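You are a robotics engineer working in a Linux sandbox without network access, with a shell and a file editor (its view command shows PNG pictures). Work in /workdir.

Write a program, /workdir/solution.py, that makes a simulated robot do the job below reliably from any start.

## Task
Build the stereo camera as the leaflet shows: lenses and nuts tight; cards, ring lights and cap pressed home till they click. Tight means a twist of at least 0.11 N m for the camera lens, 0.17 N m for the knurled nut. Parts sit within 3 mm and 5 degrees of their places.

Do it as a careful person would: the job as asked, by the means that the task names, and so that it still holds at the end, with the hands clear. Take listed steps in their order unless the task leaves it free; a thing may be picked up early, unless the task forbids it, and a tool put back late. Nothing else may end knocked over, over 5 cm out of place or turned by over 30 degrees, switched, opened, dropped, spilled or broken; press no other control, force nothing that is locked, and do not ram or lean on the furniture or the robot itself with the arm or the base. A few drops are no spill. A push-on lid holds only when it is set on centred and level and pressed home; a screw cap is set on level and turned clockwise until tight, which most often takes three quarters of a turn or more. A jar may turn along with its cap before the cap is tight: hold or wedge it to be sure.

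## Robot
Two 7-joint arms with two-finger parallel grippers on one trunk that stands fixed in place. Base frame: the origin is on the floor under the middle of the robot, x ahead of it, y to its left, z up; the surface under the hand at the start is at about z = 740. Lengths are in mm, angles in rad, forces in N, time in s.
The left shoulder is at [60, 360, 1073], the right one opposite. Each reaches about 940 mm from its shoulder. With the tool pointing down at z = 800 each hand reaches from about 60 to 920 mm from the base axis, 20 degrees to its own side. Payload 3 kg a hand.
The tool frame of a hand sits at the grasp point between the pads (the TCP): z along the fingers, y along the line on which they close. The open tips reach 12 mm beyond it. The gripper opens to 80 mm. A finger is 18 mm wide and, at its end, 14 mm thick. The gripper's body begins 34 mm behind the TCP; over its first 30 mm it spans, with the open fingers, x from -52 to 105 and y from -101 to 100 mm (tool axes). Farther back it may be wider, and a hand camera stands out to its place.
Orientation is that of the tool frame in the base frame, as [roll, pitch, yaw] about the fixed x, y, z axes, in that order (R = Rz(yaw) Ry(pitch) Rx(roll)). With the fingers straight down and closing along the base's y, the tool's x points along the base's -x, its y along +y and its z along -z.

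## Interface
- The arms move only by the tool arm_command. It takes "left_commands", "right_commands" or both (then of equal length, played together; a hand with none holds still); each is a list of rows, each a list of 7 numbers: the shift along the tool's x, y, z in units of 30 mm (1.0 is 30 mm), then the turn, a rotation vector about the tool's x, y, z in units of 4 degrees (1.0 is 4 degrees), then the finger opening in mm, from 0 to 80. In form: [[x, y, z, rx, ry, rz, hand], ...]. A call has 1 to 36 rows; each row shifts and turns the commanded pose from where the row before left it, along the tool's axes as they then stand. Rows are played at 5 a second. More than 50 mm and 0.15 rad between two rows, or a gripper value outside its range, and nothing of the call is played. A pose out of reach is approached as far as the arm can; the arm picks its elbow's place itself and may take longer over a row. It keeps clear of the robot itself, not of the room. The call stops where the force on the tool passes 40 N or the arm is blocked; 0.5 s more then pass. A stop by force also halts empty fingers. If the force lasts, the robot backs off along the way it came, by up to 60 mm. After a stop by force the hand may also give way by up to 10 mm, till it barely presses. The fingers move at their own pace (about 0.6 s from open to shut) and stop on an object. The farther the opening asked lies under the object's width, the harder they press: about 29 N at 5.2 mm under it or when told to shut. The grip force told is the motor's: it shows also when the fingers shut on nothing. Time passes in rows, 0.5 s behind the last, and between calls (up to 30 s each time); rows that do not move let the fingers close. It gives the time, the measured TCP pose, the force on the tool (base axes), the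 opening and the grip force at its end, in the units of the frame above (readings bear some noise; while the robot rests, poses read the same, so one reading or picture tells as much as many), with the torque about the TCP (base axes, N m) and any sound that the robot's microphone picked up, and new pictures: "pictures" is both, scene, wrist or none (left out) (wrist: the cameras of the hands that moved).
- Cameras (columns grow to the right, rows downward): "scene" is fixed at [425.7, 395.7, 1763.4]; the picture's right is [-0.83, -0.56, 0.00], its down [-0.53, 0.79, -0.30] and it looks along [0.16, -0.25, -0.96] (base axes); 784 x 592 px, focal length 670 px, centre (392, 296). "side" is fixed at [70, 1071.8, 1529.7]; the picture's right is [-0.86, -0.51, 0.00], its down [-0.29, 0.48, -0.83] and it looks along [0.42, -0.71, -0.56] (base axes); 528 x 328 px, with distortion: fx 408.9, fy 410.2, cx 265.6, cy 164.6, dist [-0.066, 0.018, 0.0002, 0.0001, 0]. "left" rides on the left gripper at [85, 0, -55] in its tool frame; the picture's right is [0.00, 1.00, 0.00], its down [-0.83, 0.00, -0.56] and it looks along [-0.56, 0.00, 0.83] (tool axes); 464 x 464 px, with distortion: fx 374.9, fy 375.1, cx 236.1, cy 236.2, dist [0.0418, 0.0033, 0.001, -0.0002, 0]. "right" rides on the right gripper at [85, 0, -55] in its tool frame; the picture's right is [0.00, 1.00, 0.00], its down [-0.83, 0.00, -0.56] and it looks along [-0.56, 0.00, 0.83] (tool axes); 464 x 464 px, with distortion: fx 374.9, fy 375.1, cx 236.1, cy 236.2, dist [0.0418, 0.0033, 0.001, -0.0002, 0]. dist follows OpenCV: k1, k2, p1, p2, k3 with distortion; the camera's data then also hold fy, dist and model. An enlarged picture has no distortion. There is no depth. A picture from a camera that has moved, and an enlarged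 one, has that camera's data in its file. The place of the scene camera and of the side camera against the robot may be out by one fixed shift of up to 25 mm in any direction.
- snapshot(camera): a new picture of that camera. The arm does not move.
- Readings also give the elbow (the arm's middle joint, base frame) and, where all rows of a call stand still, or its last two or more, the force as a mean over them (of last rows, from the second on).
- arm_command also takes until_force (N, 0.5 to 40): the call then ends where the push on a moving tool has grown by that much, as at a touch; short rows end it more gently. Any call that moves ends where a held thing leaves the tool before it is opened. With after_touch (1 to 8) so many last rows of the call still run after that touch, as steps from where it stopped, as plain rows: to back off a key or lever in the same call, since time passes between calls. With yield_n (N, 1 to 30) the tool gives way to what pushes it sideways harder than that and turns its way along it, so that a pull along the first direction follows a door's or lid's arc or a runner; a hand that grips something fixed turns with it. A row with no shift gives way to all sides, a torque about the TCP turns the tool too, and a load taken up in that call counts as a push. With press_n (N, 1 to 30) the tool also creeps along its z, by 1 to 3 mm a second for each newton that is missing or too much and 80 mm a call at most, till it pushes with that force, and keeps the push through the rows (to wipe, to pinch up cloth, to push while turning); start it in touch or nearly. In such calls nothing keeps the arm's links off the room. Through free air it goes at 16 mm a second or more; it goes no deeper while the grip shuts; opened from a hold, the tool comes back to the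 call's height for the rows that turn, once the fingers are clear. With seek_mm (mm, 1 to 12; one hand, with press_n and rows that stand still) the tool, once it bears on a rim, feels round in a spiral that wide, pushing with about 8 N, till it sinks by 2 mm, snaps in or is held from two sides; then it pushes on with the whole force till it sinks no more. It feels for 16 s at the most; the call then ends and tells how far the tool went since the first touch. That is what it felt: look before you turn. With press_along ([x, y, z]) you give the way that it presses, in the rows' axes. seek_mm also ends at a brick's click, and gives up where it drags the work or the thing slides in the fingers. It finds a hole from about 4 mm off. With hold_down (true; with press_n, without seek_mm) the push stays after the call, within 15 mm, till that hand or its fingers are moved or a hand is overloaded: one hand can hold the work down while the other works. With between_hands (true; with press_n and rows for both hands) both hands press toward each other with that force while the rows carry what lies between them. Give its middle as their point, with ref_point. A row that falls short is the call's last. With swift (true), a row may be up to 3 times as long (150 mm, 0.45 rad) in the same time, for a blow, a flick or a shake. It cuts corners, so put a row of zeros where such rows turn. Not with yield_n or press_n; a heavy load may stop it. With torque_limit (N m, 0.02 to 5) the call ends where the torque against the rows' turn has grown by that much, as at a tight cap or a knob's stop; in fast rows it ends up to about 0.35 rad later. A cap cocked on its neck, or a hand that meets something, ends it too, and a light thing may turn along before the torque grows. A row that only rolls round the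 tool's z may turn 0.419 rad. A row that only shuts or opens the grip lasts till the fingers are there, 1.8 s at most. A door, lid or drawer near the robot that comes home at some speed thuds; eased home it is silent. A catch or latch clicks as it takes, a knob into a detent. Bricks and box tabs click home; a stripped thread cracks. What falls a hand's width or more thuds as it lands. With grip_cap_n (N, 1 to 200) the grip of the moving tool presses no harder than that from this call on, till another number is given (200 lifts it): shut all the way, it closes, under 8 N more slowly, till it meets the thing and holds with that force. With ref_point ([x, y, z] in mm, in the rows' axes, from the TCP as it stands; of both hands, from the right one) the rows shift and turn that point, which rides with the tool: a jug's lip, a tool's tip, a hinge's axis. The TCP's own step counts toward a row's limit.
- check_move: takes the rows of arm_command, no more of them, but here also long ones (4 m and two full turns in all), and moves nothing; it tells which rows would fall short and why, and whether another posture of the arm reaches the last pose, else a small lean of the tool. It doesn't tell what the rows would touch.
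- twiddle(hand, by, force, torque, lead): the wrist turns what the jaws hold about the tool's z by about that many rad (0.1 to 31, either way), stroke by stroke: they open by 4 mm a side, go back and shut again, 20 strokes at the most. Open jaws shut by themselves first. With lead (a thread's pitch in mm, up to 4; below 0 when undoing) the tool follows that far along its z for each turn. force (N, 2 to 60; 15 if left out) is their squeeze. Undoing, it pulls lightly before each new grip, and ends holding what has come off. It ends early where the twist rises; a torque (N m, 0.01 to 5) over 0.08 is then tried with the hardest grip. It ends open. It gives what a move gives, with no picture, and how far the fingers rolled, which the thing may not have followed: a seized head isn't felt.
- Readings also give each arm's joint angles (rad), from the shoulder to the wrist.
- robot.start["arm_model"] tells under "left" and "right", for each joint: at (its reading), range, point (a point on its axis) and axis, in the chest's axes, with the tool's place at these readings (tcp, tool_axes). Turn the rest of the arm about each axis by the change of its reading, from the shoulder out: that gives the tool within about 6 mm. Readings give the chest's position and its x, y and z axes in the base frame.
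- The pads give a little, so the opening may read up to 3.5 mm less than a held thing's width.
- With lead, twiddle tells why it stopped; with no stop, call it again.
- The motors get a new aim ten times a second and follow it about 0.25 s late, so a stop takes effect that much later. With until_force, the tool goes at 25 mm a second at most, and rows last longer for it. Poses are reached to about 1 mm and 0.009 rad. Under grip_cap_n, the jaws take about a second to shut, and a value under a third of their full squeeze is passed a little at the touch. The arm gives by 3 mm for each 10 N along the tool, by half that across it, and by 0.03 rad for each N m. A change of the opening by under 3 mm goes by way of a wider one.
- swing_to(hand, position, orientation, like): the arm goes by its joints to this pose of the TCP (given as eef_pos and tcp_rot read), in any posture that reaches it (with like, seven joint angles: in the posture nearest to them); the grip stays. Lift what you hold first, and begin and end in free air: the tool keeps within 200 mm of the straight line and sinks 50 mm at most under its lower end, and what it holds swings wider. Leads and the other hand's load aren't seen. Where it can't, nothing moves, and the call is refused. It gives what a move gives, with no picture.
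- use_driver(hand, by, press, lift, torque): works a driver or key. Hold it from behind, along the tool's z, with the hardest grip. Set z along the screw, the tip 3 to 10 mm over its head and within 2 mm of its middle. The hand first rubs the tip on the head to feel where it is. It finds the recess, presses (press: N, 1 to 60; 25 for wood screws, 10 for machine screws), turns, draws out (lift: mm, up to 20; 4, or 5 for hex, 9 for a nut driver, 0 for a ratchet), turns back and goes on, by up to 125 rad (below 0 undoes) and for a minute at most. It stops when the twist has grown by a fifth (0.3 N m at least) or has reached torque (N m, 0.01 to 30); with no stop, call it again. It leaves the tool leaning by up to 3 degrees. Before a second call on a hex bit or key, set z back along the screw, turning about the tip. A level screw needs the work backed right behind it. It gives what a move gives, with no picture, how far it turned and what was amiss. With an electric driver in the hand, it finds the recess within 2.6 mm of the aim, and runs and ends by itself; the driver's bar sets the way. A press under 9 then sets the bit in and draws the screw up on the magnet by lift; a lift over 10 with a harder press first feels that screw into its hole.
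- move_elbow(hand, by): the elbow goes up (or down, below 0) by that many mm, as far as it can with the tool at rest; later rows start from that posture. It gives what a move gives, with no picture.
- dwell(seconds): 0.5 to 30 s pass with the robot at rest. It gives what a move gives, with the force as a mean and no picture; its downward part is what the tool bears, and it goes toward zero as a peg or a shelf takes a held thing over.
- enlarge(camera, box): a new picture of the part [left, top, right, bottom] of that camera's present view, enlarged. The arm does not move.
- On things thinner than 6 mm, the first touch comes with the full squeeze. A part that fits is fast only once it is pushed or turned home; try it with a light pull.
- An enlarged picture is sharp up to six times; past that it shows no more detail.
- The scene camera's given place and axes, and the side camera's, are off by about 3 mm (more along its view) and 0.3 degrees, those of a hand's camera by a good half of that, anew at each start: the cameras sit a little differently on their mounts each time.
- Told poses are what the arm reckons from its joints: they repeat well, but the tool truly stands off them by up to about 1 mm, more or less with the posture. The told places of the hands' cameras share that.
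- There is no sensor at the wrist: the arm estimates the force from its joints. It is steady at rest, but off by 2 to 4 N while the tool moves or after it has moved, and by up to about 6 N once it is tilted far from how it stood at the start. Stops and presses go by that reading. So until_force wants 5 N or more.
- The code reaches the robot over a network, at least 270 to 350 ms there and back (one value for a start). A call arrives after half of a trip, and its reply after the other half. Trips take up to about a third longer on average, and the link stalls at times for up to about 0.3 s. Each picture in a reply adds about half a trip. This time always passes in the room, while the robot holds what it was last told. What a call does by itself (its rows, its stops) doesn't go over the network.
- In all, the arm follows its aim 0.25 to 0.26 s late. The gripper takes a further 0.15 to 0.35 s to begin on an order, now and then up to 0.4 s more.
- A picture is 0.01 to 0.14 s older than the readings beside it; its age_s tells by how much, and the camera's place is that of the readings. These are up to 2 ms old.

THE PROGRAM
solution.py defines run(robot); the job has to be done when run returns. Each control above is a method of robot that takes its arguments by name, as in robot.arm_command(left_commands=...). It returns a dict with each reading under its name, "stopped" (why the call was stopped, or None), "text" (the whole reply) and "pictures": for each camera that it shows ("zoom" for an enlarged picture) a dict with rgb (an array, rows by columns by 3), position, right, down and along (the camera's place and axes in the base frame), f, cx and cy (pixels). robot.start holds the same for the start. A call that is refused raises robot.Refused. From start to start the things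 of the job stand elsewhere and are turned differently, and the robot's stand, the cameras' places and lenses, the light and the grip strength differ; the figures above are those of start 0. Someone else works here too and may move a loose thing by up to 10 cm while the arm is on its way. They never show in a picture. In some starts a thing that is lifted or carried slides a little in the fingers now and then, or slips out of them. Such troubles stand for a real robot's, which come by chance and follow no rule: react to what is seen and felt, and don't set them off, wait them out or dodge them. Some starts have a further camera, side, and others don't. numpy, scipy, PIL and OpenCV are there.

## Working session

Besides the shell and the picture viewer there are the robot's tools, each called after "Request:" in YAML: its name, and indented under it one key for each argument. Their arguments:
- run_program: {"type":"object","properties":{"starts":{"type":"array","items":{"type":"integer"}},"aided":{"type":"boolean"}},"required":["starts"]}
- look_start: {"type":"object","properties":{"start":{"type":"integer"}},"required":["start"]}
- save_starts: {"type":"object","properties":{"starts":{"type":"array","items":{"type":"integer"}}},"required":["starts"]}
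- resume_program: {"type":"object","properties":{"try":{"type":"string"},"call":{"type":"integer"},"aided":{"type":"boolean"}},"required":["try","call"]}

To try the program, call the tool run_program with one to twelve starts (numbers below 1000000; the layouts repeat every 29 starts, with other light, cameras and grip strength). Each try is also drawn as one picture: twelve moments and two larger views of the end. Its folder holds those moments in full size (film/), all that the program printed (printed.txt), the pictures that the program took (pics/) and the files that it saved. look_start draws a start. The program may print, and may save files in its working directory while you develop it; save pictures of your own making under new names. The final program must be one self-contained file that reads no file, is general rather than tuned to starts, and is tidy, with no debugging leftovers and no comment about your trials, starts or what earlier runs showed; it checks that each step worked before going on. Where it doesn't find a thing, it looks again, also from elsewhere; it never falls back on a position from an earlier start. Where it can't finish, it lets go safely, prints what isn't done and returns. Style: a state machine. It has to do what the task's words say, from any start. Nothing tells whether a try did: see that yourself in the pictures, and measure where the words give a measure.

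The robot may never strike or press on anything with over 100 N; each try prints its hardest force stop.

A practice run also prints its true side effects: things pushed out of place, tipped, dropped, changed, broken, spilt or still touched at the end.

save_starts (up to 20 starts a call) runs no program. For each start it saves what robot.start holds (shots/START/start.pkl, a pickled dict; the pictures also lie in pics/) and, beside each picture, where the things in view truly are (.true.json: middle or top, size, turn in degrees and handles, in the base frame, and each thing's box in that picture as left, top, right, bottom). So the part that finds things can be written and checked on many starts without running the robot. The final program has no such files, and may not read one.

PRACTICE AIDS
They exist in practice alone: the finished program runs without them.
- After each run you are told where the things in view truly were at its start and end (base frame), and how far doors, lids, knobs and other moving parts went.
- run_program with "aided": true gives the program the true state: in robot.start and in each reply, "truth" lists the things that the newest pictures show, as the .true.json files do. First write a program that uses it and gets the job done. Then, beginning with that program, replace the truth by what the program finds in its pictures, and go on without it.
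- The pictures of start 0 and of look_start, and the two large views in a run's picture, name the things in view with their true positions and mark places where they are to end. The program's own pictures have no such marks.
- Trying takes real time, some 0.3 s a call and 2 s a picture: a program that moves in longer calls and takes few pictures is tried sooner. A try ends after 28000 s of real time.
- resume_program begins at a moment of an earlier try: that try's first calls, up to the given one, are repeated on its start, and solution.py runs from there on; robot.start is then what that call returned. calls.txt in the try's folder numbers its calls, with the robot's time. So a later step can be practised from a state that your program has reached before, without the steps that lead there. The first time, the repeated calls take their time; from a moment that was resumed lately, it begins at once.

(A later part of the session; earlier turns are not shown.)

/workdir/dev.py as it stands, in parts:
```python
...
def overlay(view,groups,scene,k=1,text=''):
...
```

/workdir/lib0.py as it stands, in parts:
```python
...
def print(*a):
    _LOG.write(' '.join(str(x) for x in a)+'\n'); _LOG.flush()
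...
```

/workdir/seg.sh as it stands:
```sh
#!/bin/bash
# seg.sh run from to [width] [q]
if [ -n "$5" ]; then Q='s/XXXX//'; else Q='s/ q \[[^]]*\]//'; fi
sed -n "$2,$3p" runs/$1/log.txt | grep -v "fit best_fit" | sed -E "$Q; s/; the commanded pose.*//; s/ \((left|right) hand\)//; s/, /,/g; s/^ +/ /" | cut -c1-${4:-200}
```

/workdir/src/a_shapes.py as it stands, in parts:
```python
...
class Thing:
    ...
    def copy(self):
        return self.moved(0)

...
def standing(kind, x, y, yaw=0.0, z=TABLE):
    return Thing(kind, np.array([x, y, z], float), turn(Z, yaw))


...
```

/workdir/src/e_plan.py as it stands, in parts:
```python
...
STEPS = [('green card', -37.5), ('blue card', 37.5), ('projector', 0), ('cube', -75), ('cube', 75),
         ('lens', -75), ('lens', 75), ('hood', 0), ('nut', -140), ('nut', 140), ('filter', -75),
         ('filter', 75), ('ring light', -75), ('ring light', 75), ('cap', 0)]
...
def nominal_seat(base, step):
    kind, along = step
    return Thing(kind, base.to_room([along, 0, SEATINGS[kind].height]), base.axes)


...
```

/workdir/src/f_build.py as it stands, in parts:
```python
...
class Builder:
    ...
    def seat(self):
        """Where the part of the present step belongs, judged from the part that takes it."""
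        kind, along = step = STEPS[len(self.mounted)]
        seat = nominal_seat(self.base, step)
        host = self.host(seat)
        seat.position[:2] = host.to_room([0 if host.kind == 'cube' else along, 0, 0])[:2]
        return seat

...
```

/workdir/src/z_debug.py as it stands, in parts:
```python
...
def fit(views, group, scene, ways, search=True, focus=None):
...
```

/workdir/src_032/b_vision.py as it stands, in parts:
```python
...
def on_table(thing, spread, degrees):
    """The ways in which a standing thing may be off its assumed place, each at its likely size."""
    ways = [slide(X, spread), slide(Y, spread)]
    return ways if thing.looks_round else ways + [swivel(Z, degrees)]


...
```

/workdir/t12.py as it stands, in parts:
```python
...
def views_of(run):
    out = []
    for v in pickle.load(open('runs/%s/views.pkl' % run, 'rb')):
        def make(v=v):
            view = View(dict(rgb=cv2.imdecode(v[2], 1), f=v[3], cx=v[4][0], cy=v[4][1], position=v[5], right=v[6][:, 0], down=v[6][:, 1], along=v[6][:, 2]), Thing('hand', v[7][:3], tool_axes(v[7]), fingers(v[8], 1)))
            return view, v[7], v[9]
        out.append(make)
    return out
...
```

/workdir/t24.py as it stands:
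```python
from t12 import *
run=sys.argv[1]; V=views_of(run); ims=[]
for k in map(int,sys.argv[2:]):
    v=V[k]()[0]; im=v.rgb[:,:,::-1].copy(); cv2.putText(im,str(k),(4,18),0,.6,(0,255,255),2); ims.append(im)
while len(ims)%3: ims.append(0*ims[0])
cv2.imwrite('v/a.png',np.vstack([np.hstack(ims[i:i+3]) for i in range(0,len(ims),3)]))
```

View /workdir/v/a.png

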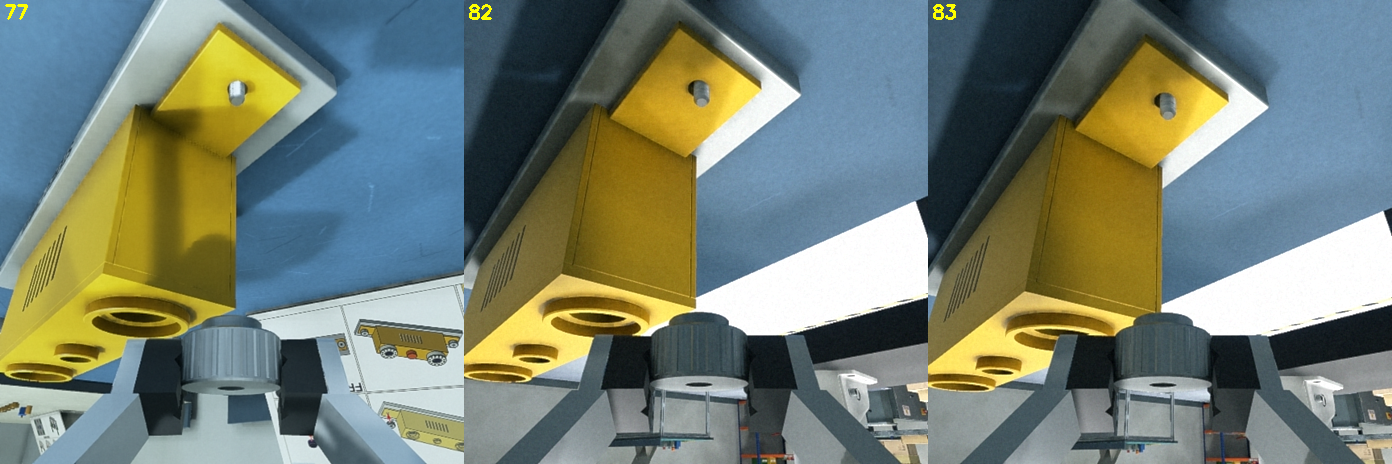

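```bash
cd /workdir && export OMP_NUM_THREADS=1; cat dev.py; cat t17.py; cat src/a_shapes.py
```

```text
import pickle,sys,glob,time
import numpy as np,cv2
from mont import mont
for f in sorted(glob.glob('/workdir/src/[a-y]_*.py')): exec(compile(open(f).read(),f,'exec'))
NAME={'camera base':'base','camera cube':'cube','pattern projector':'projector','camera hood':'hood','lens filter':'filter','image card':'green card','power card':'blue card','camera lens':'lens','knurled nut':'nut','ring light':'ring light','projector cap':'cap'}
def from_truth(t): return standing(NAME[t['name']],t['centre'][0],t['centre'][1],t['yaw'],t['foot_top_z'][0])
def R5(q): return Rotation.from_euler('ZXY',[q[3],0,180+q[4]],degrees=True).as_matrix()
def dataset(s):
    d=pickle.load(open('/workdir/runs/009_start%s/data.pkl'%s,'rb'))
    things=[from_truth(t) for t in d['truth'].values()]
    return things,[(tag,h,View(p,Thing('hand',np.array(q[:3]),R5(q),fingers(80,1)+HAND_BODY[:1]))) for tag,h,q,p in d['pics']]
def overlay(view,groups,scene,k=1,text=''):
    im=cv2.resize(view.rgb[:,:,::-1],None,fx=k,fy=k,interpolation=cv2.INTER_CUBIC)
    for g in groups:
        e=Edges(view,g if isinstance(g,list) else [g],scene,3.0)
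        if not len(e.points): continue
        o,w=e.nearest(1.5*e.tolerance); px=view.project(e.points)[0]
        for p,a,b in zip(px,o,w):
            cv2.circle(im,tuple(np.rint(((p+.5)*k-.5)*16).astype(int)),16,(0,255,0) if b>.5 and abs(a)<1.3*e.tolerance else (255,0,255),-1,cv2.LINE_AA,4)
    cv2.putText(im,text,(4,18),0,.55,(0,255,255),2); return im
import glob,re,sys
import numpy as np
rows=[]
for f in sorted(sum([glob.glob(f'/workdir/runs/{r}_*/log.txt') for r in sys.argv[2:]],[])):
    L=open(f).read().split('\n'); kind=None; pick=None
    for i,l in enumerate(L):
        if l.startswith('   plan'): kind=l.split()[2] if ' step ' in l else None
        if "'grip_': 200" in l: pick=eval(re.search(r'\} (\[[^\]]*\])',l).group(1))[2]
        if l.startswith('== set_down') and kind==sys.argv[1]:
            zs=[]; j=i+1
            while not L[j].startswith(('==','!!')):
                m=re.search(r"\{'(until|press)': (\d+)[^}]*\} (\[[^\]]*\])",L[j])
                if m: zs.append((m.group(1)[0]+m.group(2),eval(m.group(3))[2]))
                j+=1
            res=L[j][:14]
            k=j+1; st=None
            if 'fasten' in res:
                while 'press' not in L[k]: k+=1
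                st=eval(re.search(r"\} (\[[^\]]*\])",L[k]).group(1))[2]
            dep={'nut':8,'lens':9}[kind]
            if zs: print(f.split('/')[-2],i,'pick',pick,'goal %.1f'%(zs[0][1]-dep),' '.join('%s:%.1f'%(a,z-zs[0][1]+dep) for a,z in zs[1:]),'abs %.1f'%zs[-1][1],res[:9],st)
"""Builds the stereo camera of the leaflet.

The hand cameras find every part by its colour and then fit a model of its shape to the edges in
the picture. A planner picks hand, wrist turn and lean for each part so that the hand stays clear
of everything else, and a state machine works through the leaflet, checking each step.
Lengths are in mm, angles in degrees and forces in N, all in the robot's base frame.
"""
from collections import Counter
from contextlib import suppress
from dataclasses import dataclass
from functools import lru_cache, partial
from itertools import product

import cv2
import numpy as np
from scipy.spatial.transform import Rotation

# ---------------------------------------------------------------------------------------------
# Shapes
# ---------------------------------------------------------------------------------------------

TABLE = 740.0
X, Y, Z = np.eye(3)

PALETTE = {
    'table': (80, 128, 165), 'hand': (0, 0, 0), 'grey': (190, 194, 190), 'white': (225, 226, 215),
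    'slate': (115, 120, 120), 'black': (32, 36, 40), 'red': (205, 38, 36), 'wine': (80, 32, 36),
    'gold': (190, 160, 65), 'yellow': (230, 186, 34), 'orange': (228, 102, 30),
    'green': (48, 150, 76), 'blue': (42, 100, 195), 'navy': (36, 52, 98),
    'purple': (112, 72, 185), 'smoke': (50, 44, 66), 'rust': (150, 68, 18),
}
COLOURS = list(PALETTE)


def unit(vector):
    return vector / np.maximum(np.linalg.norm(vector, axis=-1, keepdims=True), 1e-9)


def turn(axis, degrees):
    return Rotation.from_rotvec(np.radians(degrees) * np.asarray(axis, float)).as_matrix()


def wrap(angle, period=360.0):
    return (angle + period / 2) % period - period / 2


@dataclass
class Solid:
    """An upright prism, round or square, that may have a hole of the same form through it."""
    colour: str
    is_round: bool
    centre: np.ndarray
    half: np.ndarray
    hole: np.ndarray

    def _span(self, origin, rays, half):
        """Where rays enter and leave the endless prism of this half size."""
        if self.is_round:
            a = (rays[:, :2] ** 2).sum(1) + 1e-12
            b = rays[:, :2] @ origin[:2]
            square = b * b - a * (origin[:2] @ origin[:2] - half[0] ** 2)
            root = np.sqrt(np.maximum(square, 0))
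            return np.where(square > 0, (-b - root) / a, np.inf), (root - b) / a
        middle, width = -origin[:2] / rays[:, :2], half[:2] / np.abs(rays[:, :2])
        return (middle - width).max(1), (middle + width).min(1)

    def hit(self, origin, rays):
        """How far each ray goes before it meets the solid."""
        origin = origin - self.centre
        middle, width = -origin[2] / rays[:, 2], self.half[2] / np.abs(rays[:, 2])
        enter, leave = self._span(origin, rays, self.half)
        enter, leave = np.maximum(enter, middle - width), np.minimum(leave, middle + width)
        if self.hole.any():
            near, far = self._span(origin, rays, self.hole)
            enter = np.where((near < enter) & (enter < far), far, enter)
        return np.where((enter < leave) & (enter > 0), enter, np.inf)

    def distance(self, points):
        """How far points are from the solid, taken as filled; below zero inside it."""
        off = np.abs(points - self.centre)
        if self.is_round:
            off = np.c_[np.hypot(off[:, 0], off[:, 1]), off[:, 2]] - self.half[1:]
        else:
            off = off - self.half
        return np.linalg.norm(np.maximum(off, 0), axis=1) + np.minimum(off.max(1), 0)

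    def grown(self, pad):
        return Solid(self.colour, self.is_round, self.centre, self.half + pad, np.zeros(2))

    def corners(self):
        """Points that span the solid."""
        a = np.linspace(0, 2 * np.pi, 16, False)
        ring = np.c_[np.cos(a), np.sin(a)] if self.is_round else product((1, -1), repeat=2)
        return self.centre + self.half * [[x, y, z] for x, y in ring for z in (1, -1)]

    def edges(self, eye, step):
        """Points and directions along all lines that can show as an edge from `eye`."""
        lines, points, tangents = [], [], []
        for half in (self.half[:2], self.hole) if self.hole.any() else (self.half[:2],):
            for z in (-self.half[2], self.half[2]):
                if self.is_round:
                    a = np.linspace(0, 2 * np.pi, max(10, int(6.3 * half[0] / step)), False)
                    points.append(np.c_[half[0] * np.cos(a), half[0] * np.sin(a), z + 0 * a])
                    tangents.append(np.c_[-np.sin(a), np.cos(a), 0 * a])
                else:
                    ring = np.array([[1, 1, 1], [-1, 1, 1], [-1, -1, 1], [1, -1, 1]]) * [*half, z]
                    lines += zip(ring, np.roll(ring, 1, axis=0))
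        if self.is_round:
            dx, dy = (eye - self.centre)[:2]
            spread = np.arccos(min(1.0, self.half[0] / (np.hypot(dx, dy) + 1e-9)))
            a = np.arctan2(dy, dx) + np.array([spread, -spread])
            posts = self.half[0] * np.c_[np.cos(a), np.sin(a)]
        else:
            posts = self.half[:2] * list(product((1, -1), repeat=2))
        lines += [(np.r_[p, -self.half[2]], np.r_[p, self.half[2]]) for p in posts]
        for start, end in lines:
            count = int(np.linalg.norm(end - start) / step)
            points.append(start + np.outer((np.arange(count) + 0.5) / max(count, 1), end - start))
            tangents.append(np.tile(unit(end - start), (count, 1)))
        return np.vstack(points) + self.centre, np.vstack(tangents)


def block(colour, length, width, low, high, x=0.0, y=0.0, hole=(0, 0)):
    return Solid(colour, False, np.array([x, y, (low + high) / 2]),
                 np.array([length, width, high - low]) / 2, np.array(hole) / 2)


def tube(colour, diameter, low, high, x=0.0, bore=0.0):
    return Solid(colour, True, np.array([x, 0, (low + high) / 2]),
                 np.array([diameter, diameter, high - low]) / 2, np.array([bore, bore]) / 2)


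def card(colour):
    chips = [block('black', 10.2, 11.2, z, z + 11.2, y=y)
             for z in (15.3, 31.5) for y in (-8.6, 8.6)]
    return [block(colour, 10, 37.5, 10, 48), block('gold', 5.5, 27, 0, 10), *chips]


def window(x, length, bore, collar):
    """A stretch of the hood's roof with a round hole in it."""
    return [block('yellow', length, 54, 74, 78, x, hole=(bore, bore)),
            tube('yellow', collar, 74, 78, x, bore)]


# Each shape stands on z = 0. The base's x runs along it, from the green slot to the blue one.
SHAPES = {
    'base': [block('grey', 320, 74.6, 0, 12), block('black', 31.8, 42, 12, 22, hole=(25, 35)),
             block('green', 11.4, 34.5, 12, 22, -37.5), block('blue', 11.4, 34.5, 12, 22, 37.5),
             *(block('black', 37.8, 37.8, 12, 22, x, hole=(31, 31)) for x in (-75, 75)),
             *(tube('grey', 6, 12, 24.5, x) for x in (-140, 140))],
    'holder': [block('slate', 110, 50, 0, 5),
               *(block('slate', 12.5, 34.5, 5, 15, x) for x in (-30, 30))],
    'green card': card('green'),
    'blue card': card('blue'),
    'projector': [block('gold', 23.4, 33.8, 0, 45.6), tube('black', 17.6, 45.6, 61.8),
                  tube('wine', 12, 61, 61.9)],
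    'cube': [block('red', 29.6, 29.6, 0, 31), tube('grey', 28, 31, 37.6, bore=21),
             tube('red', 21, 31, 37.5, bore=20.8)],
    'lens': [tube('grey', 20, 0, 5.2), tube('black', 29.5, 5.2, 31.2),
             tube('white', 29.6, 24.8, 27.2), tube('navy', 21.6, 30, 31.3)],
    'hood': [block('yellow', 310, 41, 0, 5), block('yellow', 210, 54, 0, 74, hole=(204, 48)),
             block('black', 204, 48, 5, 70),
             *window(0, 90, 13, 20), tube('yellow', 20, 78, 84, 0, 13),
             *window(-75, 60, 23.5, 42), tube('yellow', 42, 78, 84, -75, 35),
             *window(75, 60, 23.5, 42), tube('yellow', 42, 78, 84, 75, 35)],
    'nut': [tube('grey', 15.5, 0, 4), tube('grey', 24.4, 4, 16), tube('black', 6.5, -0.1, 16.1)],
    'filter': [tube('purple', 33.3, 0, 14.2, bore=26.5), tube('smoke', 26.5, 0.1, 14.1)],
    'ring light': [tube('white', 54, 0, 17.8, bore=27.4), tube('black', 27.4, 17, 17.7),
                   tube('slate', 42.4, -0.1, 1)],
    'cap': [tube('orange', 29.6, 0, 14.9), tube('rust', 23, -0.1, 1)],
}


# How well it is known where and how a thing lies.
GUESSED, PRESUMED, EXAMINED = range(3)


@dataclass(eq=False)
class Thing:
    """A set of solids somewhere in the room."""
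    kind: str
    position: np.ndarray
    axes: np.ndarray
    solids: list = None
    certainty: int = PRESUMED

    def __post_init__(self):
        self.solids = self.solids or SHAPES[self.kind]
        low = np.min([s.centre - s.half for s in self.solids], axis=0)
        high = np.max([s.centre + s.half for s in self.solids], axis=0)
        self.bounds = Solid('', False, (low + high) / 2, (high - low) / 2, np.zeros(2))

    @property
    def yaw(self):
        return np.degrees(np.arctan2(self.axes[1, 0], self.axes[0, 0]))

    @property
    def middle(self):
        return self.to_room(self.bounds.centre)

    @property
    def body(self):
        return max(self.solids, key=lambda solid: np.prod(solid.half))

    @property
    def lean(self):
        return np.degrees(np.arccos(np.clip(self.axes[2, 2], -1, 1)))

    @property
    def is_long(self):
        return self.bounds.half[0] > 100

    @property
    def is_round(self):
        return all(solid.is_round for solid in self.solids)

    @property
    def looks_round(self):
        """Whether a turn about the vertical leaves it as it is."""
        return self.is_round and abs(self.axes[2, 2]) > 0.99

    def to_room(self, points):
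        return np.asarray(points, float) @ self.axes.T + self.position

    def to_own(self, points):
        return (points - self.position) @ self.axes

    def placed(self, position, axes):
        return Thing(self.kind, np.array(position, float), axes, self.solids)

    def moved(self, offset):
        return self.placed(self.position + offset, self.axes)

    def copy(self):
        return self.moved(0)

    def shift(self, twist, pivot):
        """Moves it by twist[:3] and turns it by the rotation vector twist[3:] about `pivot`."""
        rotation = Rotation.from_rotvec(twist[3:]).as_matrix()
        self.position = pivot + rotation @ (self.position - pivot) + twist[:3]
        self.axes = rotation @ self.axes

    def outline(self, step=6.0):
        return self.to_room(np.vstack([s.edges(X * 1e3, step)[0] for s in self.solids]))

    def corners(self):
        return self.to_room(np.vstack([solid.corners() for solid in self.solids]))

    def distance(self, points):
        own = self.to_own(points)
        return np.min([solid.distance(own) for solid in self.solids], axis=0)


def standing(kind, x, y, yaw=0.0, z=TABLE):
    return Thing(kind, np.array([x, y, z], float), turn(Z, yaw))


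def without(things, *some):
    return [thing for thing in things if thing not in some]


def fingers(opening, pad=0.0):
    """The two fingers in the tool frame, each grown by `pad` on all sides."""
    return [block('hand', length + 2 * pad, outer - inner + 2 * pad, low - pad, high + pad,
                  y=side * (opening + inner + outer) / 2)
            for side in (-1, 1)
            for length, inner, outer, low, high in (
                (18, 0, 14.5, -7, 12), (20, 8, 21, -13, -7), (22, 11, 26.5, -34, -13))]


HAND_BODY = [block('hand', 40, 206, -112, -34), block('hand', 24, 32, -82, -46, x=-40),
             block('hand', 36, 28, -82, -48, x=90), block('hand', 90, 180, -190, -108)]
```

```bash
cd /workdir && export OMP_NUM_THREADS=1; cat > t26.py <<'EOF'
from t12 import *
run=sys.argv[1]; V=views_of(run); ims=[]
view,pose,T=V[82]()
def asm(x,y,yaw,n=9):
    b=standing('base',x,y,yaw); return [b]+[nominal_seat(b,s) for s in STEPS[:n]]
for x,y,yaw in ((701.34,78.37,-89.2),(699.53,84.18,-89.5),(700.2,78.6,-89.5)):
    g=asm(x,y,yaw); seat=nominal_seat(g[0],STEPS[9])
    ims.append(overlay(view,[g],[],2,'%.1f %.1f'%(x,y)))
    for sp,dg in ((1,.5),(2,.5),(4,1)):
        c=[t.copy() for t in g]; print((x,y),sp,fit([view],c,[],on_table(c[0],sp,dg),True,seat.position),c[0].position.round(1),round(c[0].yaw,1), nominal_seat(c[0],STEPS[9]).position.round(1))
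cv2.imwrite('v/a.png',np.hstack(ims[:2]))
print([t for t in T if 'base' in t['name'] or 'hood' in t['name']])
EOF
python t26.py 035_start55
```

```text
(701.34, 78.37) 1 (np.float64(0.5389091150416373), 403) [699.7  80.3 740. ] -89.6 [700.8 -59.7 757. ]
(701.34, 78.37) 2 (np.float64(0.6091465604197652), 403) [699.7  80.6 740. ] -89.7 [700.6 -59.4 757. ]
(701.34, 78.37) 4 (np.float64(0.622120289514219), 404) [699.9  80.6 740. ] -89.8 [700.5 -59.4 757. ]
(699.53, 84.18) 1 (np.float64(0.5159442030635459), 405) [699.5  83.9 740. ] -89.7 [700.3 -56.1 757. ]
(699.53, 84.18) 2 (np.float64(0.6283832328830645), 403) [699.8  80.8 740. ] -89.7 [700.5 -59.2 757. ]
(699.53, 84.18) 4 (np.float64(0.62671387518629), 404) [699.9  80.7 740. ] -89.8 [700.5 -59.3 757. ]
(700.2, 78.6) 1 (np.float64(0.5670408591931316), 404) [699.9  80.4 740. ] -89.7 [700.6 -59.6 757. ]
(700.2, 78.6) 2 (np.float64(0.62069145645596), 404) [699.9  80.6 740. ] -89.7 [700.5 -59.4 757. ]
(700.2, 78.6) 4 (np.float64(0.620833506387417), 404) [699.9  80.6 740. ] -89.8 [700.5 -59.4 757. ]
[{'name': 'camera base', 'centre': [700.0, 79.0, 752.0], 'size': [320.0, 75.0, 25.0], 'yaw': -90.0, 'tilt': 0, 'foot_top_z': [740.0, 765.0]}, {'name': 'camera hood', 'centre': [701.0, 80.0, 794.0], 'size': [310.0, 54.0, 84.0], 'yaw': -90.0, 'tilt': 0, 'foot_top_z': [752.0, 836.0]}]
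```

View /workdir/v/a.png

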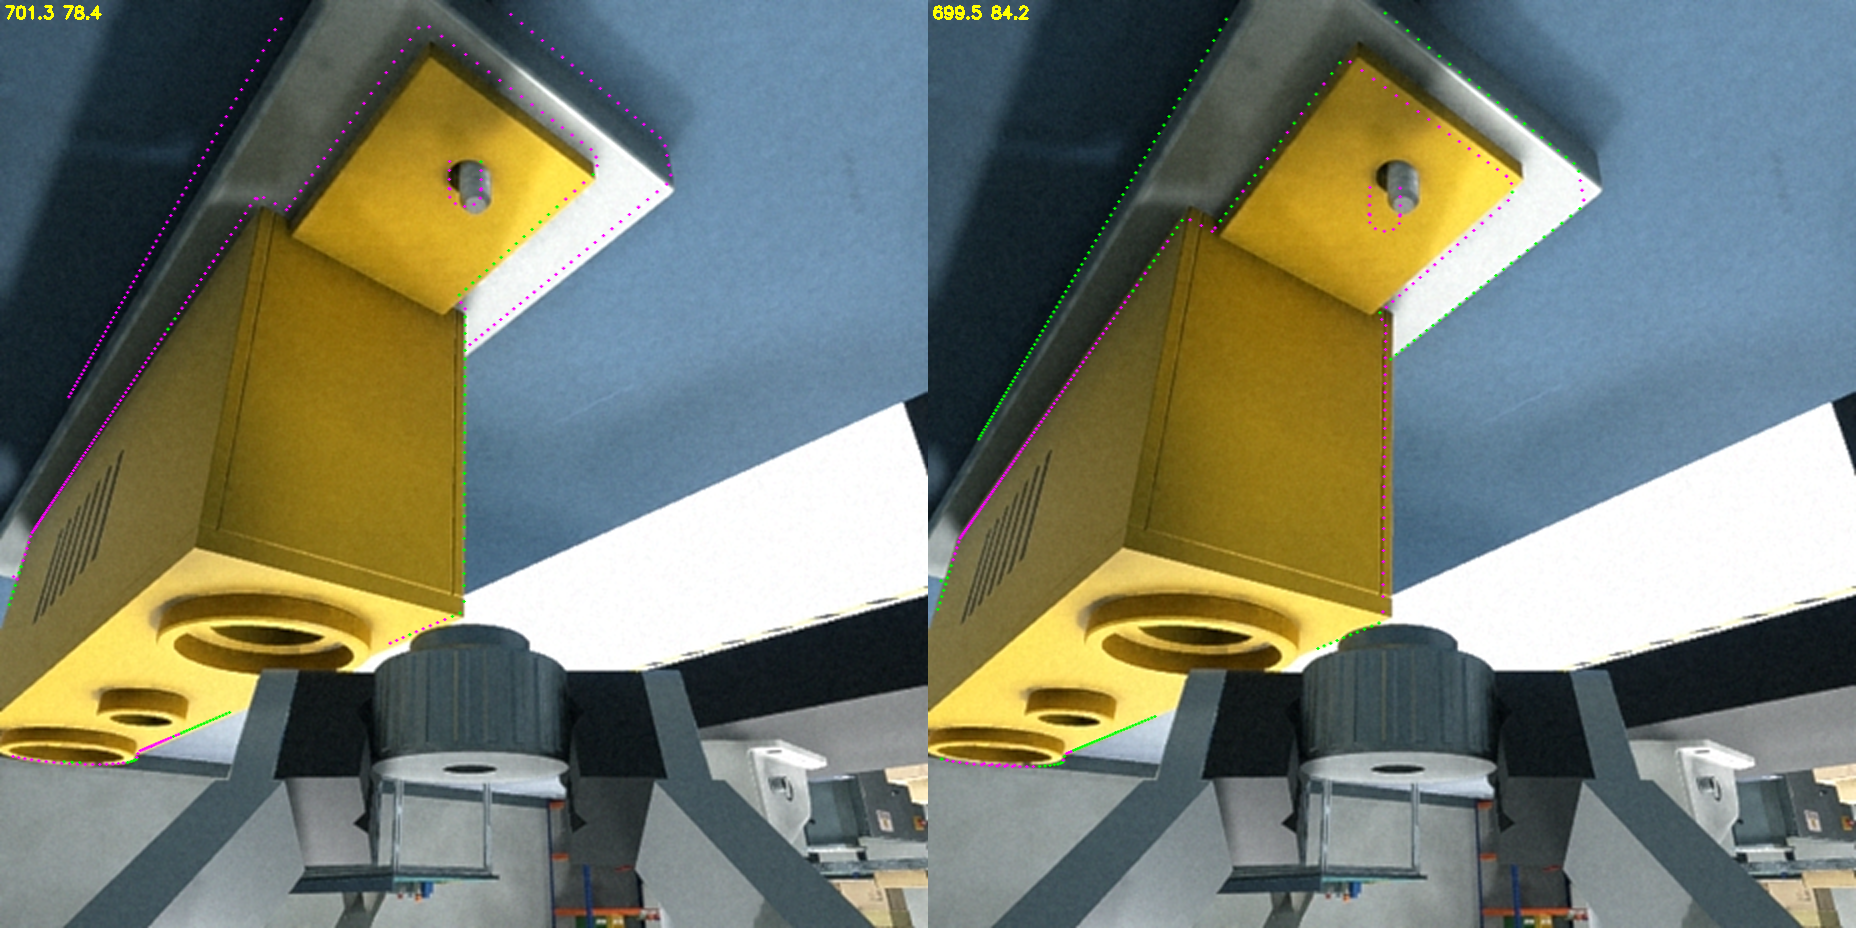

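```bash
cd /workdir && grep -n -E "^(!!|end|   (plan|identify|likeliest|force|found))" runs/035_start50/log.txt | cut -c1-240 | tail -42 | head -30; echo; grep -n -E "^(!!|end|   (plan|identify|likeliest|force|found))" runs/035_start49/log.txt | cut -c1-300 | tail -24
```

```text
634:!! examine Setback the cube is not where it was thought to be 
659:   likeliest cube 6 merit 0.11 [1024.0, 484.0, 758.8] truth [421.0, 413.0, 759.0] yaw 83.0 tilt 0 foot 740.0
680:   likeliest cube 14 merit 0.06 [888.0, 72.0, 758.8] truth [421.0, 413.0, 759.0] yaw 83.0 tilt 0 foot 740.0
681:   found [('base', 557, 179, -91), ('ring ', 462, 58, 0), ('ring ', 543, -165, 0), ('cube', 420, 413, -3), ('filte', 505, -35, 0), ('filte', 694, -9, 0), ('cap', 697, -107, 0), ('nut', 588, 384, 0), ('nut', 788, 460, 0), ('lens', 437, 2
693:   identify cube sure 0.00 [918.8, 84.87, 759.97] lean 109 guess [888.0, 72.0, 758.8] truth [421.0, 413.0, 759.0] yaw 83.0 tilt 0 foot 740.0
694:!! examine Setback the cube is not where it was thought to be 
715:   likeliest cube 6 merit 0.10 [936.0, 488.0, 758.8] truth [421.0, 413.0, 759.0] yaw 83.0 tilt 0 foot 740.0
736:   likeliest cube 14 merit 0.07 [936.0, 488.0, 758.8] truth [421.0, 413.0, 759.0] yaw 83.0 tilt 0 foot 740.0
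737:   found [('base', 557, 180, -91), ('ring ', 462, 58, 0), ('ring ', 543, -165, 0), ('cube', 420, 413, -3), ('filte', 505, -35, 0), ('filte', 694, -9, 0), ('cap', 697, -107, 0), ('nut', 588, 384, 0), ('nut', 788, 460, 0), ('lens', 437, 2
749:   identify cube sure 0.00 [968.63, 475.19, 761.67] lean 79 guess [936.0, 488.0, 758.8] truth [421.0, 413.0, 759.0] yaw 83.0 tilt 0 foot 740.0
750:!! examine Setback the cube is not where it was thought to be 
770:   likeliest cube 6 merit 0.11 [1024.0, 484.0, 758.8] truth [421.0, 413.0, 759.0] yaw 83.0 tilt 0 foot 740.0
791:   likeliest cube 14 merit 0.06 [924.0, 64.0, 758.8] truth [421.0, 413.0, 759.0] yaw 83.0 tilt 0 foot 740.0
792:   found [('base', 557, 179, -91), ('ring ', 462, 58, 0), ('ring ', 543, -165, 0), ('cube', 420, 413, -3), ('filte', 505, -35, 0), ('filte', 694, -9, 0), ('cap', 697, -107, 0), ('nut', 588, 384, 0), ('nut', 788, 460, 0), ('lens', 437, 2
804:   identify cube sure 0.23 [938.55, 80.09, 770.78] lean 95 guess [924.0, 64.0, 758.8] truth [421.0, 413.0, 759.0] yaw 83.0 tilt 0 foot 740.0
805:!! examine Setback the cube is not where it was thought to be 
825:   likeliest cube 6 merit 0.11 [1024.0, 484.0, 758.8] truth [421.0, 413.0, 759.0] yaw 83.0 tilt 0 foot 740.0
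848:   likeliest cube 14 merit 0.06 [972.0, 484.0, 758.8] truth [421.0, 413.0, 759.0] yaw 83.0 tilt 0 foot 740.0
849:   found [('base', 557, 179, -91), ('ring ', 462, 58, 0), ('ring ', 543, -165, 0), ('cube', 420, 413, -3), ('filte', 505, -35, 0), ('filte', 694, -9, 0), ('cap', 697, -107, 0), ('nut', 588, 384, 0), ('nut', 788, 460, 0), ('lens', 437, 2
861:   identify cube sure 0.00 [975.03, 472.31, 772.11] lean 83 guess [972.0, 484.0, 758.8] truth [421.0, 413.0, 759.0] yaw 83.0 tilt 0 foot 740.0
862:!! examine Setback the cube is not where it was thought to be 
882:   likeliest cube 6 merit 0.09 [1008.0, 484.0, 758.8] truth [421.0, 413.0, 759.0] yaw 83.0 tilt 0 foot 740.0
903:   likeliest cube 14 merit 0.06 [1008.0, 480.0, 758.8] truth [421.0, 413.0, 759.0] yaw 83.0 tilt 0 foot 740.0
904:   found [('base', 557, 179, -91), ('ring ', 462, 58, 0), ('ring ', 543, -165, 0), ('cube', 420, 413, -3), ('filte', 505, -35, 0), ('filte', 694, -9, 0), ('cap', 697, -107, 0), ('nut', 588, 384, 0), ('nut', 788, 460, 0), ('lens', 437, 2
916:   identify cube sure 0.37 [1008.61, 467.0, 767.38] lean 86 guess [1008.0, 480.0, 758.8] truth [421.0, 413.0, 759.0] yaw 83.0 tilt 0 foot 740.0
917:!! examine Setback the cube is not where it was thought to be 
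937:   likeliest cube 6 merit 0.06 [520.0, 152.0, 770.82] truth [421.0, 413.0, 759.0] yaw 83.0 tilt 0 foot 740.0
958:   likeliest cube 14 merit 0.06 [536.0, -496.0, 758.8] truth [421.0, 413.0, 759.0] yaw 83.0 tilt 0 foot 740.0
959:   found [('base', 557, 179, -91), ('ring ', 462, 58, 0), ('ring ', 543, -165, 0), ('cube', 420, 413, -3), ('filte', 505, -35, 0), ('filte', 694, -9, 0), ('cap', 697, -107, 0), ('nut', 588, 384, 0), ('nut', 788, 460, 0), ('lens', 437, 2
970:   identify cube sure 0.00 [525.9, -535.94, 762.69] lean 82 guess [536.0, -496.0, 758.8] truth [421.0, 413.0, 759.0] yaw 83.0 tilt 0 foot 740.0

1:   force set()
17:   found [('base', 680, 0, -90), ('hood', 871, 31, 85), ('green', 777, 262, 89), ('blue ', 777, 322, 91), ('ring ', 642, -427, 0), ('ring ', 596, -218, 0), ('proje', 780, 161, 13), ('cube', 600, 197, 2), ('cube', 573, 424, 5), ('filte', 773, -306, 0), ('filte', 596, -310, 0), ('cap', 754, -12, 0)
34:   plan left green card step 9.7 [777.1, 262.22, 784.0, -0.77, 0.0, 0.0] -> [679.82, 37.96, 791.0, 0.04, 0.0, 0.0] cost 0.41 cpu 0.14
73:   plan left blue card step 9.7 [777.31, 321.66, 784.0, 0.96, 0.0, 0.0] -> [680.24, -37.75, 790.92, 0.02, 0.0, 0.0] cost 0.42 cpu 0.04
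112:   plan left projector step 33.8 [780.02, 161.24, 777.0, 13.18, 0.0, 0.0] -> [679.89, 0.65, 788.92, -89.88, 0.0, 0.0] cost 0.29 cpu 0.03
150:   plan left cube step 29.7 [599.98, 196.81, 765.0, -87.8, 0.0, 0.0] -> [679.85, 75.85, 777.29, -89.96, 0.0, 0.0] cost 0.15 cpu 0.06
188:   plan left cube step 29.7 [572.71, 424.16, 765.0, 5.16, 0.0, 0.0] -> [680.03, -74.44, 777.16, -89.95, 0.0, 0.0] cost 0.18 cpu 0.04
226:   plan right lens step 29.2 [650.86, -300.53, 772.5, 45.0, 0.0, 0.0] -> [679.8, 75.47, 817.36, 115.02, 0.0, 0.0] cost 0.17 cpu 0.1
271:   plan right lens step 29.2 [596.3, -45.8, 772.5, 60.0, 0.0, 0.0] -> [680.24, -74.38, 817.63, 114.77, 0.0, 0.0] cost 0.2 cpu 0.08
315:   plan left hood relocate 21.8 [870.52, 30.63, 833.53, -20.43, -26.0, 0.0] -> [676.0, 376.0, 833.53, -20.43, -26.0, 0.0] cost 19.32 cpu 0.37
327:!! carry Setback the hood has left the fingers 
347:   found [('base', 680, 0, -90), ('ring ', 642, -427, 0), ('ring ', 596, -218, 0), ('filte', 773, -306, 0), ('filte', 596, -310, 0), ('cap', 754, -12, 0), ('nut', 539, 212, 0), ('nut', 549, 67, 0), ('hood?', 799, 180, 82), ('leafl', 980, 104, 1), ('holde', 777, 292, 90)] missing []
359:   identify hood sure 0.89 [804.49, 177.88, 787.33] lean 15 guess [798.77, 179.63, 782.0] truth [804.0, 177.0, 787.0] yaw 81.0 tilt 15 foot 740.0
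361:!! choose Setback there is no way to fetch a hood 
381:   found [('base', 680, 0, -90), ('ring ', 642, -427, 0), ('ring ', 596, -218, 0), ('filte', 773, -306, 0), ('filte', 596, -310, 0), ('cap', 754, -12, 0), ('nut', 539, 212, 0), ('nut', 549, 67, 0), ('hood!', 794, 180, -99), ('leafl', 980, 104, 1), ('holde', 777, 292, 90)] missing []
385:!! choose Setback there is no way to fetch a hood 
406:   found [('base', 680, 0, -90), ('ring ', 642, -427, 0), ('ring ', 596, -218, 0), ('filte', 773, -306, 0), ('filte', 596, -310, 0), ('cap', 754, -12, 0), ('nut', 539, 212, 0), ('nut', 549, 67, 0), ('hood!', 794, 180, -99), ('leafl', 980, 104, 1), ('holde', 777, 292, 90)] missing []
410:!! choose Setback there is no way to fetch a hood 
431:   found [('base', 681, 0, -90), ('ring ', 642, -427, 0), ('ring ', 596, -218, 0), ('filte', 773, -306, 0), ('filte', 596, -310, 0), ('cap', 754, -12, 0), ('nut', 539, 212, 0), ('nut', 549, 67, 0), ('hood!', 794, 180, -99), ('leafl', 980, 104, 1), ('holde', 777, 292, 90)] missing []
435:!! choose Setback there is no way to fetch a hood 
436:end 542.4 7
```

```bash
cd /workdir && export OMP_NUM_THREADS=1; ./seg.sh 035_start49 315 362 200; grep -n -E "^(!!|end|   (plan|identify|likeliest|force|found))" runs/035_start50/log.txt | cut -c1-200 | head -24; python t24.py 035_start49 $(sed -n 348,359p runs/035_start49/log.txt | grep look | awk '{print $2}')
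```

```text
 plan left hood relocate 21.8 [870.52,30.63,833.53,-20.43,-26.0,0.0] -> [676.0,376.0,833.53,-20.43,-26.0,0.0] cost 19.32 cpu 0.37
== approach 415.7 7
 . 137 419.9 r 10  [420.2,-569.3,1040.7] F [-0.4,0.5,-0.3] Tz -0.12 w 45.1 0.0 
 . 138 423.4 l 12  [868.5,29.4,924.1] F [0.6,0.8,0.7] Tz -0.28 w 34.6 0.1 
 look 33 [868.5,29.4,924.1,-20.53,-25.9,-0.08]
 fit approach hood 1 score 0.80 n 161 moved [-1.33,-0.94,0.0] [0.0,0.0,0.66] at [869.19,29.68,740.0] 85.2 truth [869.0,30.0,782.0] yaw 85.0 tilt 0 foot 740.0
== grasp 423.4 7
 . 141 426.3 l 5  [865.8,30.4,844.0] F [1.2,0.9,0.1] Tz -0.31 w 34.6 0.1 
 . 142 427.7 l 3 {'until': 10} [868.5,29.3,834.4] F [1.1,0.5,2.0] Tz -0.3 w 34.6 0.2 
 . 143 429.4 l 2 {'grip_': 200} [868.4,29.5,834.0] F [1.2,0.3,1.2] Tz -0.31 w 21.0 42.5 
== carry 429.4 7
 . 144 432.6 l 19  [791.5,171.6,928.8] F [0.6,2.0,2.2] Tz -0.34 w 10.7 0.1 ['stopped in row 13: the held thing left the tool
!! carry Setback the hood has left the fingers 
== recover 432.6 7
 . 145 434.5 l 3  [791.4,168.1,927.1] F [0.6,1.5,1.6] Tz -0.29 w 18.6 0.1 
 . 146 436.4 r 3  [420.0,-570.0,1040.2] F [-0.8,1.4,0.8] Tz 0.01 w 53.2 0.0 
== survey 436.4 7
 . 147 438.6 l 7  [621.2,479.7,1150.2] F [0.3,0.4,0.1] Tz -0.03 w 18.6 0.0 
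 look 34 [621.2,479.7,1150.2,0.12,19.77,-0.09]
 . 149 441.1 l 5  [740.4,299.5,1100.1] F [0.0,0.1,0.7] Tz -0.1 w 18.6 0.0 
 look 35 [740.4,299.5,1100.1,-0.44,0.23,0.21]
 . 151 443.2 l 4  [619.8,179.4,1150.8] F [0.1,0.3,0.5] Tz -0.15 w 18.6 0.1 
 look 36 [619.8,179.4,1150.8,-0.41,20.0,0.09]
 . 153 446.6 l 8  [420.7,569.9,1040.6] F [-0.1,0.1,0.1] Tz 0.01 w 18.6 0.1 
 . 154 448.8 r 6  [620.4,-340.5,1148.8] F [0.7,1.2,-1.6] Tz 0.12 w 53.2 0.1 
 look 37 [620.4,-340.5,1148.8,-0.17,20.11,-0.09]
 . 156 451.4 r 5  [740.0,-160.4,1099.2] F [-0.6,0.5,-0.3] Tz -0.02 w 53.2 0.1 
 look 38 [740.0,-160.4,1099.2,-0.02,0.29,-0.21]
 . 158 453.3 r 3  [619.4,-100.5,1149.3] F [1.1,1.7,-1.4] Tz 0.0 w 53.2 0.0 
 look 39 [619.4,-100.5,1149.3,0.24,20.11,-0.09]
 found [('base',680,0,-90),('ring ',642,-427,0),('ring ',596,-218,0),('filte',773,-306,0),('filte',596,-310,0),('cap',754,-12,0),('nut',539,212,0),('nut',549,67,0),('hood?',799,180,82),('leafl',980,10
== calibrate 453.3 7
 mounts [-0.74,-1.35,-3.16,0.01,-0.07,-0.03] [-0.83,-0.04,-3.81,-0.01,-0.09,-0.04]
== choose 453.3 7
== examine 453.3 7
 . 160 458.7 r 9  [419.9,-570.5,1040.3] F [0.0,1.4,-0.6] Tz -0.24 w 53.2 0.0 
 . 161 461.7 l 10  [767.0,107.1,1043.4] F [-0.9,0.4,0.6] Tz -0.19 w 18.6 0.2 
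 look 40 [767.0,107.1,1043.4,65.87,0.29,0.21]
 . 163 464.1 l 5  [722.5,164.3,1043.7] F [0.8,0.3,-0.3] Tz -0.11 w 18.6 0.1 
 look 41 [722.5,164.3,1043.7,10.98,0.0,0.21]
 . 165 466.5 l 5  [743.0,233.3,1043.0] F [-0.3,-0.1,0.0] Tz -0.08 w 18.6 0.0 
 look 42 [743.0,233.3,1043.0,-43.81,0.29,-0.09]
 identify hood sure 0.89 [804.49,177.88,787.33] lean 15 guess [798.77,179.63,782.0] truth [804.0,177.0,787.0] yaw 81.0 tilt 15 foot 740.0
== choose 466.5 7
!! choose Setback there is no way to fetch a hood 
== recover 466.5 7
1:   force {np.int64(9), np.int64(2), np.int64(12), np.int64(7)}
17:   found [('base', 559, 179, -91), ('hood', 702, 245, 110), ('green', 672, 461, 89), ('blue ', 672, 520, 93), ('ring ', 462, 58, 0), ('ring ', 543, -165, 0), ('proje', 581, 680, 23), ('cube', 420, 
34:   plan left green card step 9.7 [672.25, 460.56, 785.38, -0.7, -10.0, 0.0] -> [559.26, 216.76, 792.38, -0.7, -10.0, 0.0] cost 2.93 cpu 0.47
73:   plan left blue card step 9.7 [672.29, 519.95, 784.0, 2.88, 0.0, 0.0] -> [558.45, 140.86, 790.68, -0.77, 0.0, 0.0] cost 0.34 cpu 0.3
112:   forced drag 2 False
113:   plan left projector step 33.8 [581.09, 679.55, 777.0, 23.1, 0.0, 0.0] -> [557.69, 178.7, 788.79, -90.86, 0.0, 0.0] cost 0.21 cpu 0.36
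151:   plan left hood relocate 53.8 [702.14, 245.08, 805.0, -70.14, 0.0, 0.0] -> [748.0, 256.0, 805.0, -70.14, 0.0, 0.0] cost 8.11 cpu 1.39
178:   plan left cube step 29.7 [442.16, 510.52, 765.0, 1.7, 0.0, 0.0] -> [558.84, 253.89, 777.02, -90.94, 0.0, 0.0] cost 0.2 cpu 0.28
189:!! carry Setback the cube has left the fingers 
209:   likeliest cube 6 merit 0.18 [960.0, 488.0, 758.8] truth [421.0, 413.0, 759.0] yaw 83.0 tilt 0 foot 740.0
232:   likeliest cube 14 merit 0.17 [972.0, 484.0, 758.8] truth [421.0, 413.0, 759.0] yaw 83.0 tilt 0 foot 740.0
233:   found [('base', 557, 179, -91), ('ring ', 462, 58, 0), ('ring ', 543, -165, 0), ('cube', 420, 413, -3), ('filte', 505, -35, 0), ('filte', 694, -9, 0), ('cap', 697, -107, 0), ('nut', 588, 384, 0
245:   identify cube sure 0.00 [974.76, 474.9, 766.64] lean 82 guess [972.0, 484.0, 758.8] truth [421.0, 413.0, 759.0] yaw 83.0 tilt 0 foot 740.0
246:!! examine Setback the cube is not where it was thought to be 
266:   likeliest cube 6 merit 0.13 [924.0, 64.0, 758.8] truth [421.0, 413.0, 759.0] yaw 83.0 tilt 0 foot 740.0
287:   likeliest cube 14 merit 0.17 [924.0, 64.0, 758.8] truth [421.0, 413.0, 759.0] yaw 83.0 tilt 0 foot 740.0
288:   found [('base', 557, 179, -91), ('ring ', 462, 58, 0), ('ring ', 543, -165, 0), ('cube', 420, 413, -3), ('filte', 505, -35, 0), ('filte', 694, -9, 0), ('cap', 697, -107, 0), ('nut', 588, 384, 0
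300:   identify cube sure 0.24 [933.32, 81.31, 769.87] lean 95 guess [924.0, 64.0, 758.8] truth [421.0, 413.0, 759.0] yaw 83.0 tilt 0 foot 740.0
301:!! examine Setback the cube is not where it was thought to be 
321:   likeliest cube 6 merit 0.12 [1008.0, 44.0, 758.8] truth [421.0, 413.0, 759.0] yaw 83.0 tilt 0 foot 740.0
342:   likeliest cube 14 merit 0.12 [988.0, 48.0, 758.8] truth [421.0, 413.0, 759.0] yaw 83.0 tilt 0 foot 740.0
343:   found [('base', 557, 179, -91), ('ring ', 462, 58, 0), ('ring ', 543, -165, 0), ('cube', 420, 413, -3), ('filte', 505, -35, 0), ('filte', 694, -9, 0), ('cap', 697, -107, 0), ('nut', 588, 384, 0
355:   identify cube sure 0.00 [993.07, 70.81, 773.12] lean 111 guess [988.0, 48.0, 758.8] truth [421.0, 413.0, 759.0] yaw 83.0 tilt 0 foot 740.0
356:!! examine Setback the cube is not where it was thought to be 
```

View /workdir/v/a.png

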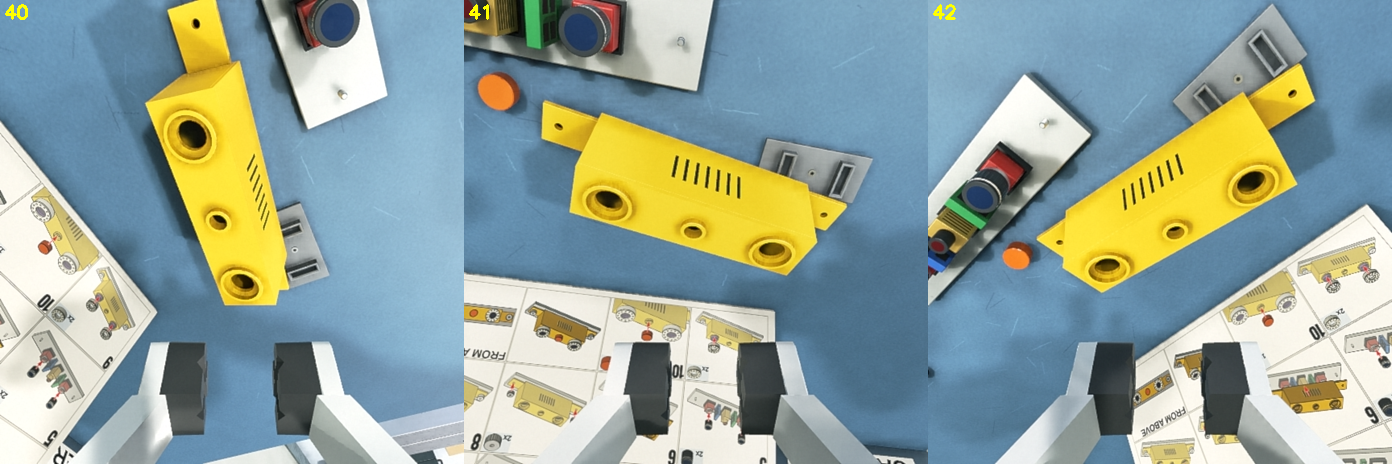

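```bash
cd /workdir && cat t25.py; cat mkrooms.py; sed -n 347p runs/035_start49/log.txt
```

```text
"""planner Monte Carlo in the real rooms: t25.py count seed layouts..."""
from t5 import *
ROOMS=pickle.load(open('rooms.pkl','rb'))
ARMS=[Arm(Fake(pickle.load(open('/workdir/shots/0/start.pkl','rb'))),h) for h in ('left','right')]
def room(s):
    T=layout(s); top,foot,yaw,w=ROOMS[s]; base=[t for t in T if t.kind=='base'][0]
    return top,[standing('holder',*np.mean([t.position[:2] for t in T if 'card' in t.kind],0),90),leaflet_board(foot,yaw,w)],[base],without(T,base)
def advance(top,fixed,cam,loose,out,limit=8):
    cam,loose=list(cam),list(loose); first=None
    for k in range(limit):
        m=Planner(ARMS,cam,loose,fixed,top,[]).next_move(nominal_seat(cam[0],STEPS[len(cam)-1]))
        if m is None: out.append('FAIL'); return None
        if not m.is_step: out.append('%s%s:%s%s>(%d,%d)'%('DRAG ' if m.is_drag else '',m.arm.side[0],m.part.kind[:4],'~' if m.is_tumble else '',*m.target.position[:2]))
        if m.is_drag: d=m.target.position-m.part.position; cam=[t.moved(d) for t in cam]; continue
        if m.part is cam[0]: cam=[m.target]; continue
        loose.remove(m.part)
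        if m.is_step: return cam+[m.target],loose
        loose.append(m.target)
    out.append('LOOP')
def free(q,things,top,pad):
    G=Ground(things); c=np.rint((q.outline(8)[:,:2]-GRID[0,0])/CELL).astype(int)
    return G.above(q.outline(3)*[1,1,0]+[0,0,740.5],pad).min()>0 and (c>=0).all() and (c<top.shape).all() and top[tuple(c.T)].all()
def one(s):
    rng=np.random.default_rng(s+100*int(sys.argv[2])); top,fixed,cam,loose=room(s); states=[]; out=[]; t0=time.time()
    while len(cam)<16:
        states.append((cam,loose)); r=advance(top,fixed,cam,loose,out)
        if not r: break
        cam,loose=r
    print(s,'plain %.0fs'%(time.time()-t0),'; '.join(out),flush=True)
    for _ in range(int(sys.argv[1])):
        n=rng.integers(len(states)); cam,loose=states[n]; seat=nominal_seat(cam[0],STEPS[n]); ps=[t for t in loose if t.kind==seat.kind]; p=ps[rng.integers(len(ps))]
        rest=without(loose,p); how=rng.choice(['moved','fell','fell']) if 'card' not in p.kind else 'fell'
        for _ in range(200):
            if how=='moved': q=p.moved(turn(Z,rng.uniform(0,360))@X*85); pad=12
            else:
                f=rng.random()**.5; xy=p.position[:2]*f+(1-f)*seat.position[:2]+rng.normal(size=2)*40; pad=2
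                up=[X,Y,-Z,Z][rng.integers(4)] if p.kind not in('hood','filter') else [Y,Z,Z][rng.integers(3)]
                if 'card' in p.kind and up is Z: up=X
                q=standing(p.kind,*xy,rng.uniform(0,360) if p.kind!='hood' else p.yaw+rng.normal()*25); q=resting(q,q.axes@up)
            if free(q,rest+cam+fixed,top,pad): break
        else: continue
        out=[]; t0=time.time(); r=advance(top,fixed,cam,rest+[q],out)
        if r and q in r[1]: r=advance(top,fixed,*r,out)
        print(s,'step',n,p.kind,how,'lean',round(q.lean),q.middle[:2].round(),'rel',cam[0].to_own(q.middle[None])[0,:2].round(),'%.0fs'%(time.time()-t0),'; '.join(out),flush=True)
if __name__=='__main__':
    import multiprocessing as mp
    mp.Pool(2).map(one,list(map(int,sys.argv[3:])) or range(29),1)
from t5 import *
rooms={}
runs={}
for r in sorted(glob.glob('runs/02[48]_start*')+glob.glob('runs/03*_start*')): runs[int(r.split('start')[1])%29]=r
for s,r in sorted(runs.items()):
    fs=sorted(glob.glob(r+'/pics/*_zoom.json'))[:6]; views=[]
    for f in fs:
        c=json.load(open(f)); c['rgb']=cv2.imread(f[:-4]+'png')[:,:,::-1]
        v=View(c); A=v.axes; R=np.c_[-.83*A[:,1]-.56*A[:,2],A[:,0],-.56*A[:,1]+.83*A[:,2]]
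        v.hand=Thing('hand',v.eye-R@[85,0,-55],R,fingers(80,1)); views.append(v)
    S=Survey(views); T=layout(s); hood=[t for t in T if t.kind=='hood'][0]; S.explain(hood); b=S.leaflet()
    rooms[s]=(S.tabletop,b.position[:2],b.yaw,2*b.bounds.half[1]); g=GRID[S.tabletop]
    print(s,len(T),b.position.round(),round(b.yaw),2*b.bounds.half[1].round(),g.min(0),g.max(0),flush=True)
pickle.dump(rooms,open('rooms.pkl','wb'))
   found [('base', 680, 0, -90), ('ring ', 642, -427, 0), ('ring ', 596, -218, 0), ('filte', 773, -306, 0), ('filte', 596, -310, 0), ('cap', 754, -12, 0), ('nut', 539, 212, 0), ('nut', 549, 67, 0), ('hood?', 799, 180, 82), ('leafl', 980, 104, 1), ('holde', 777, 292, 90)] missing []
```

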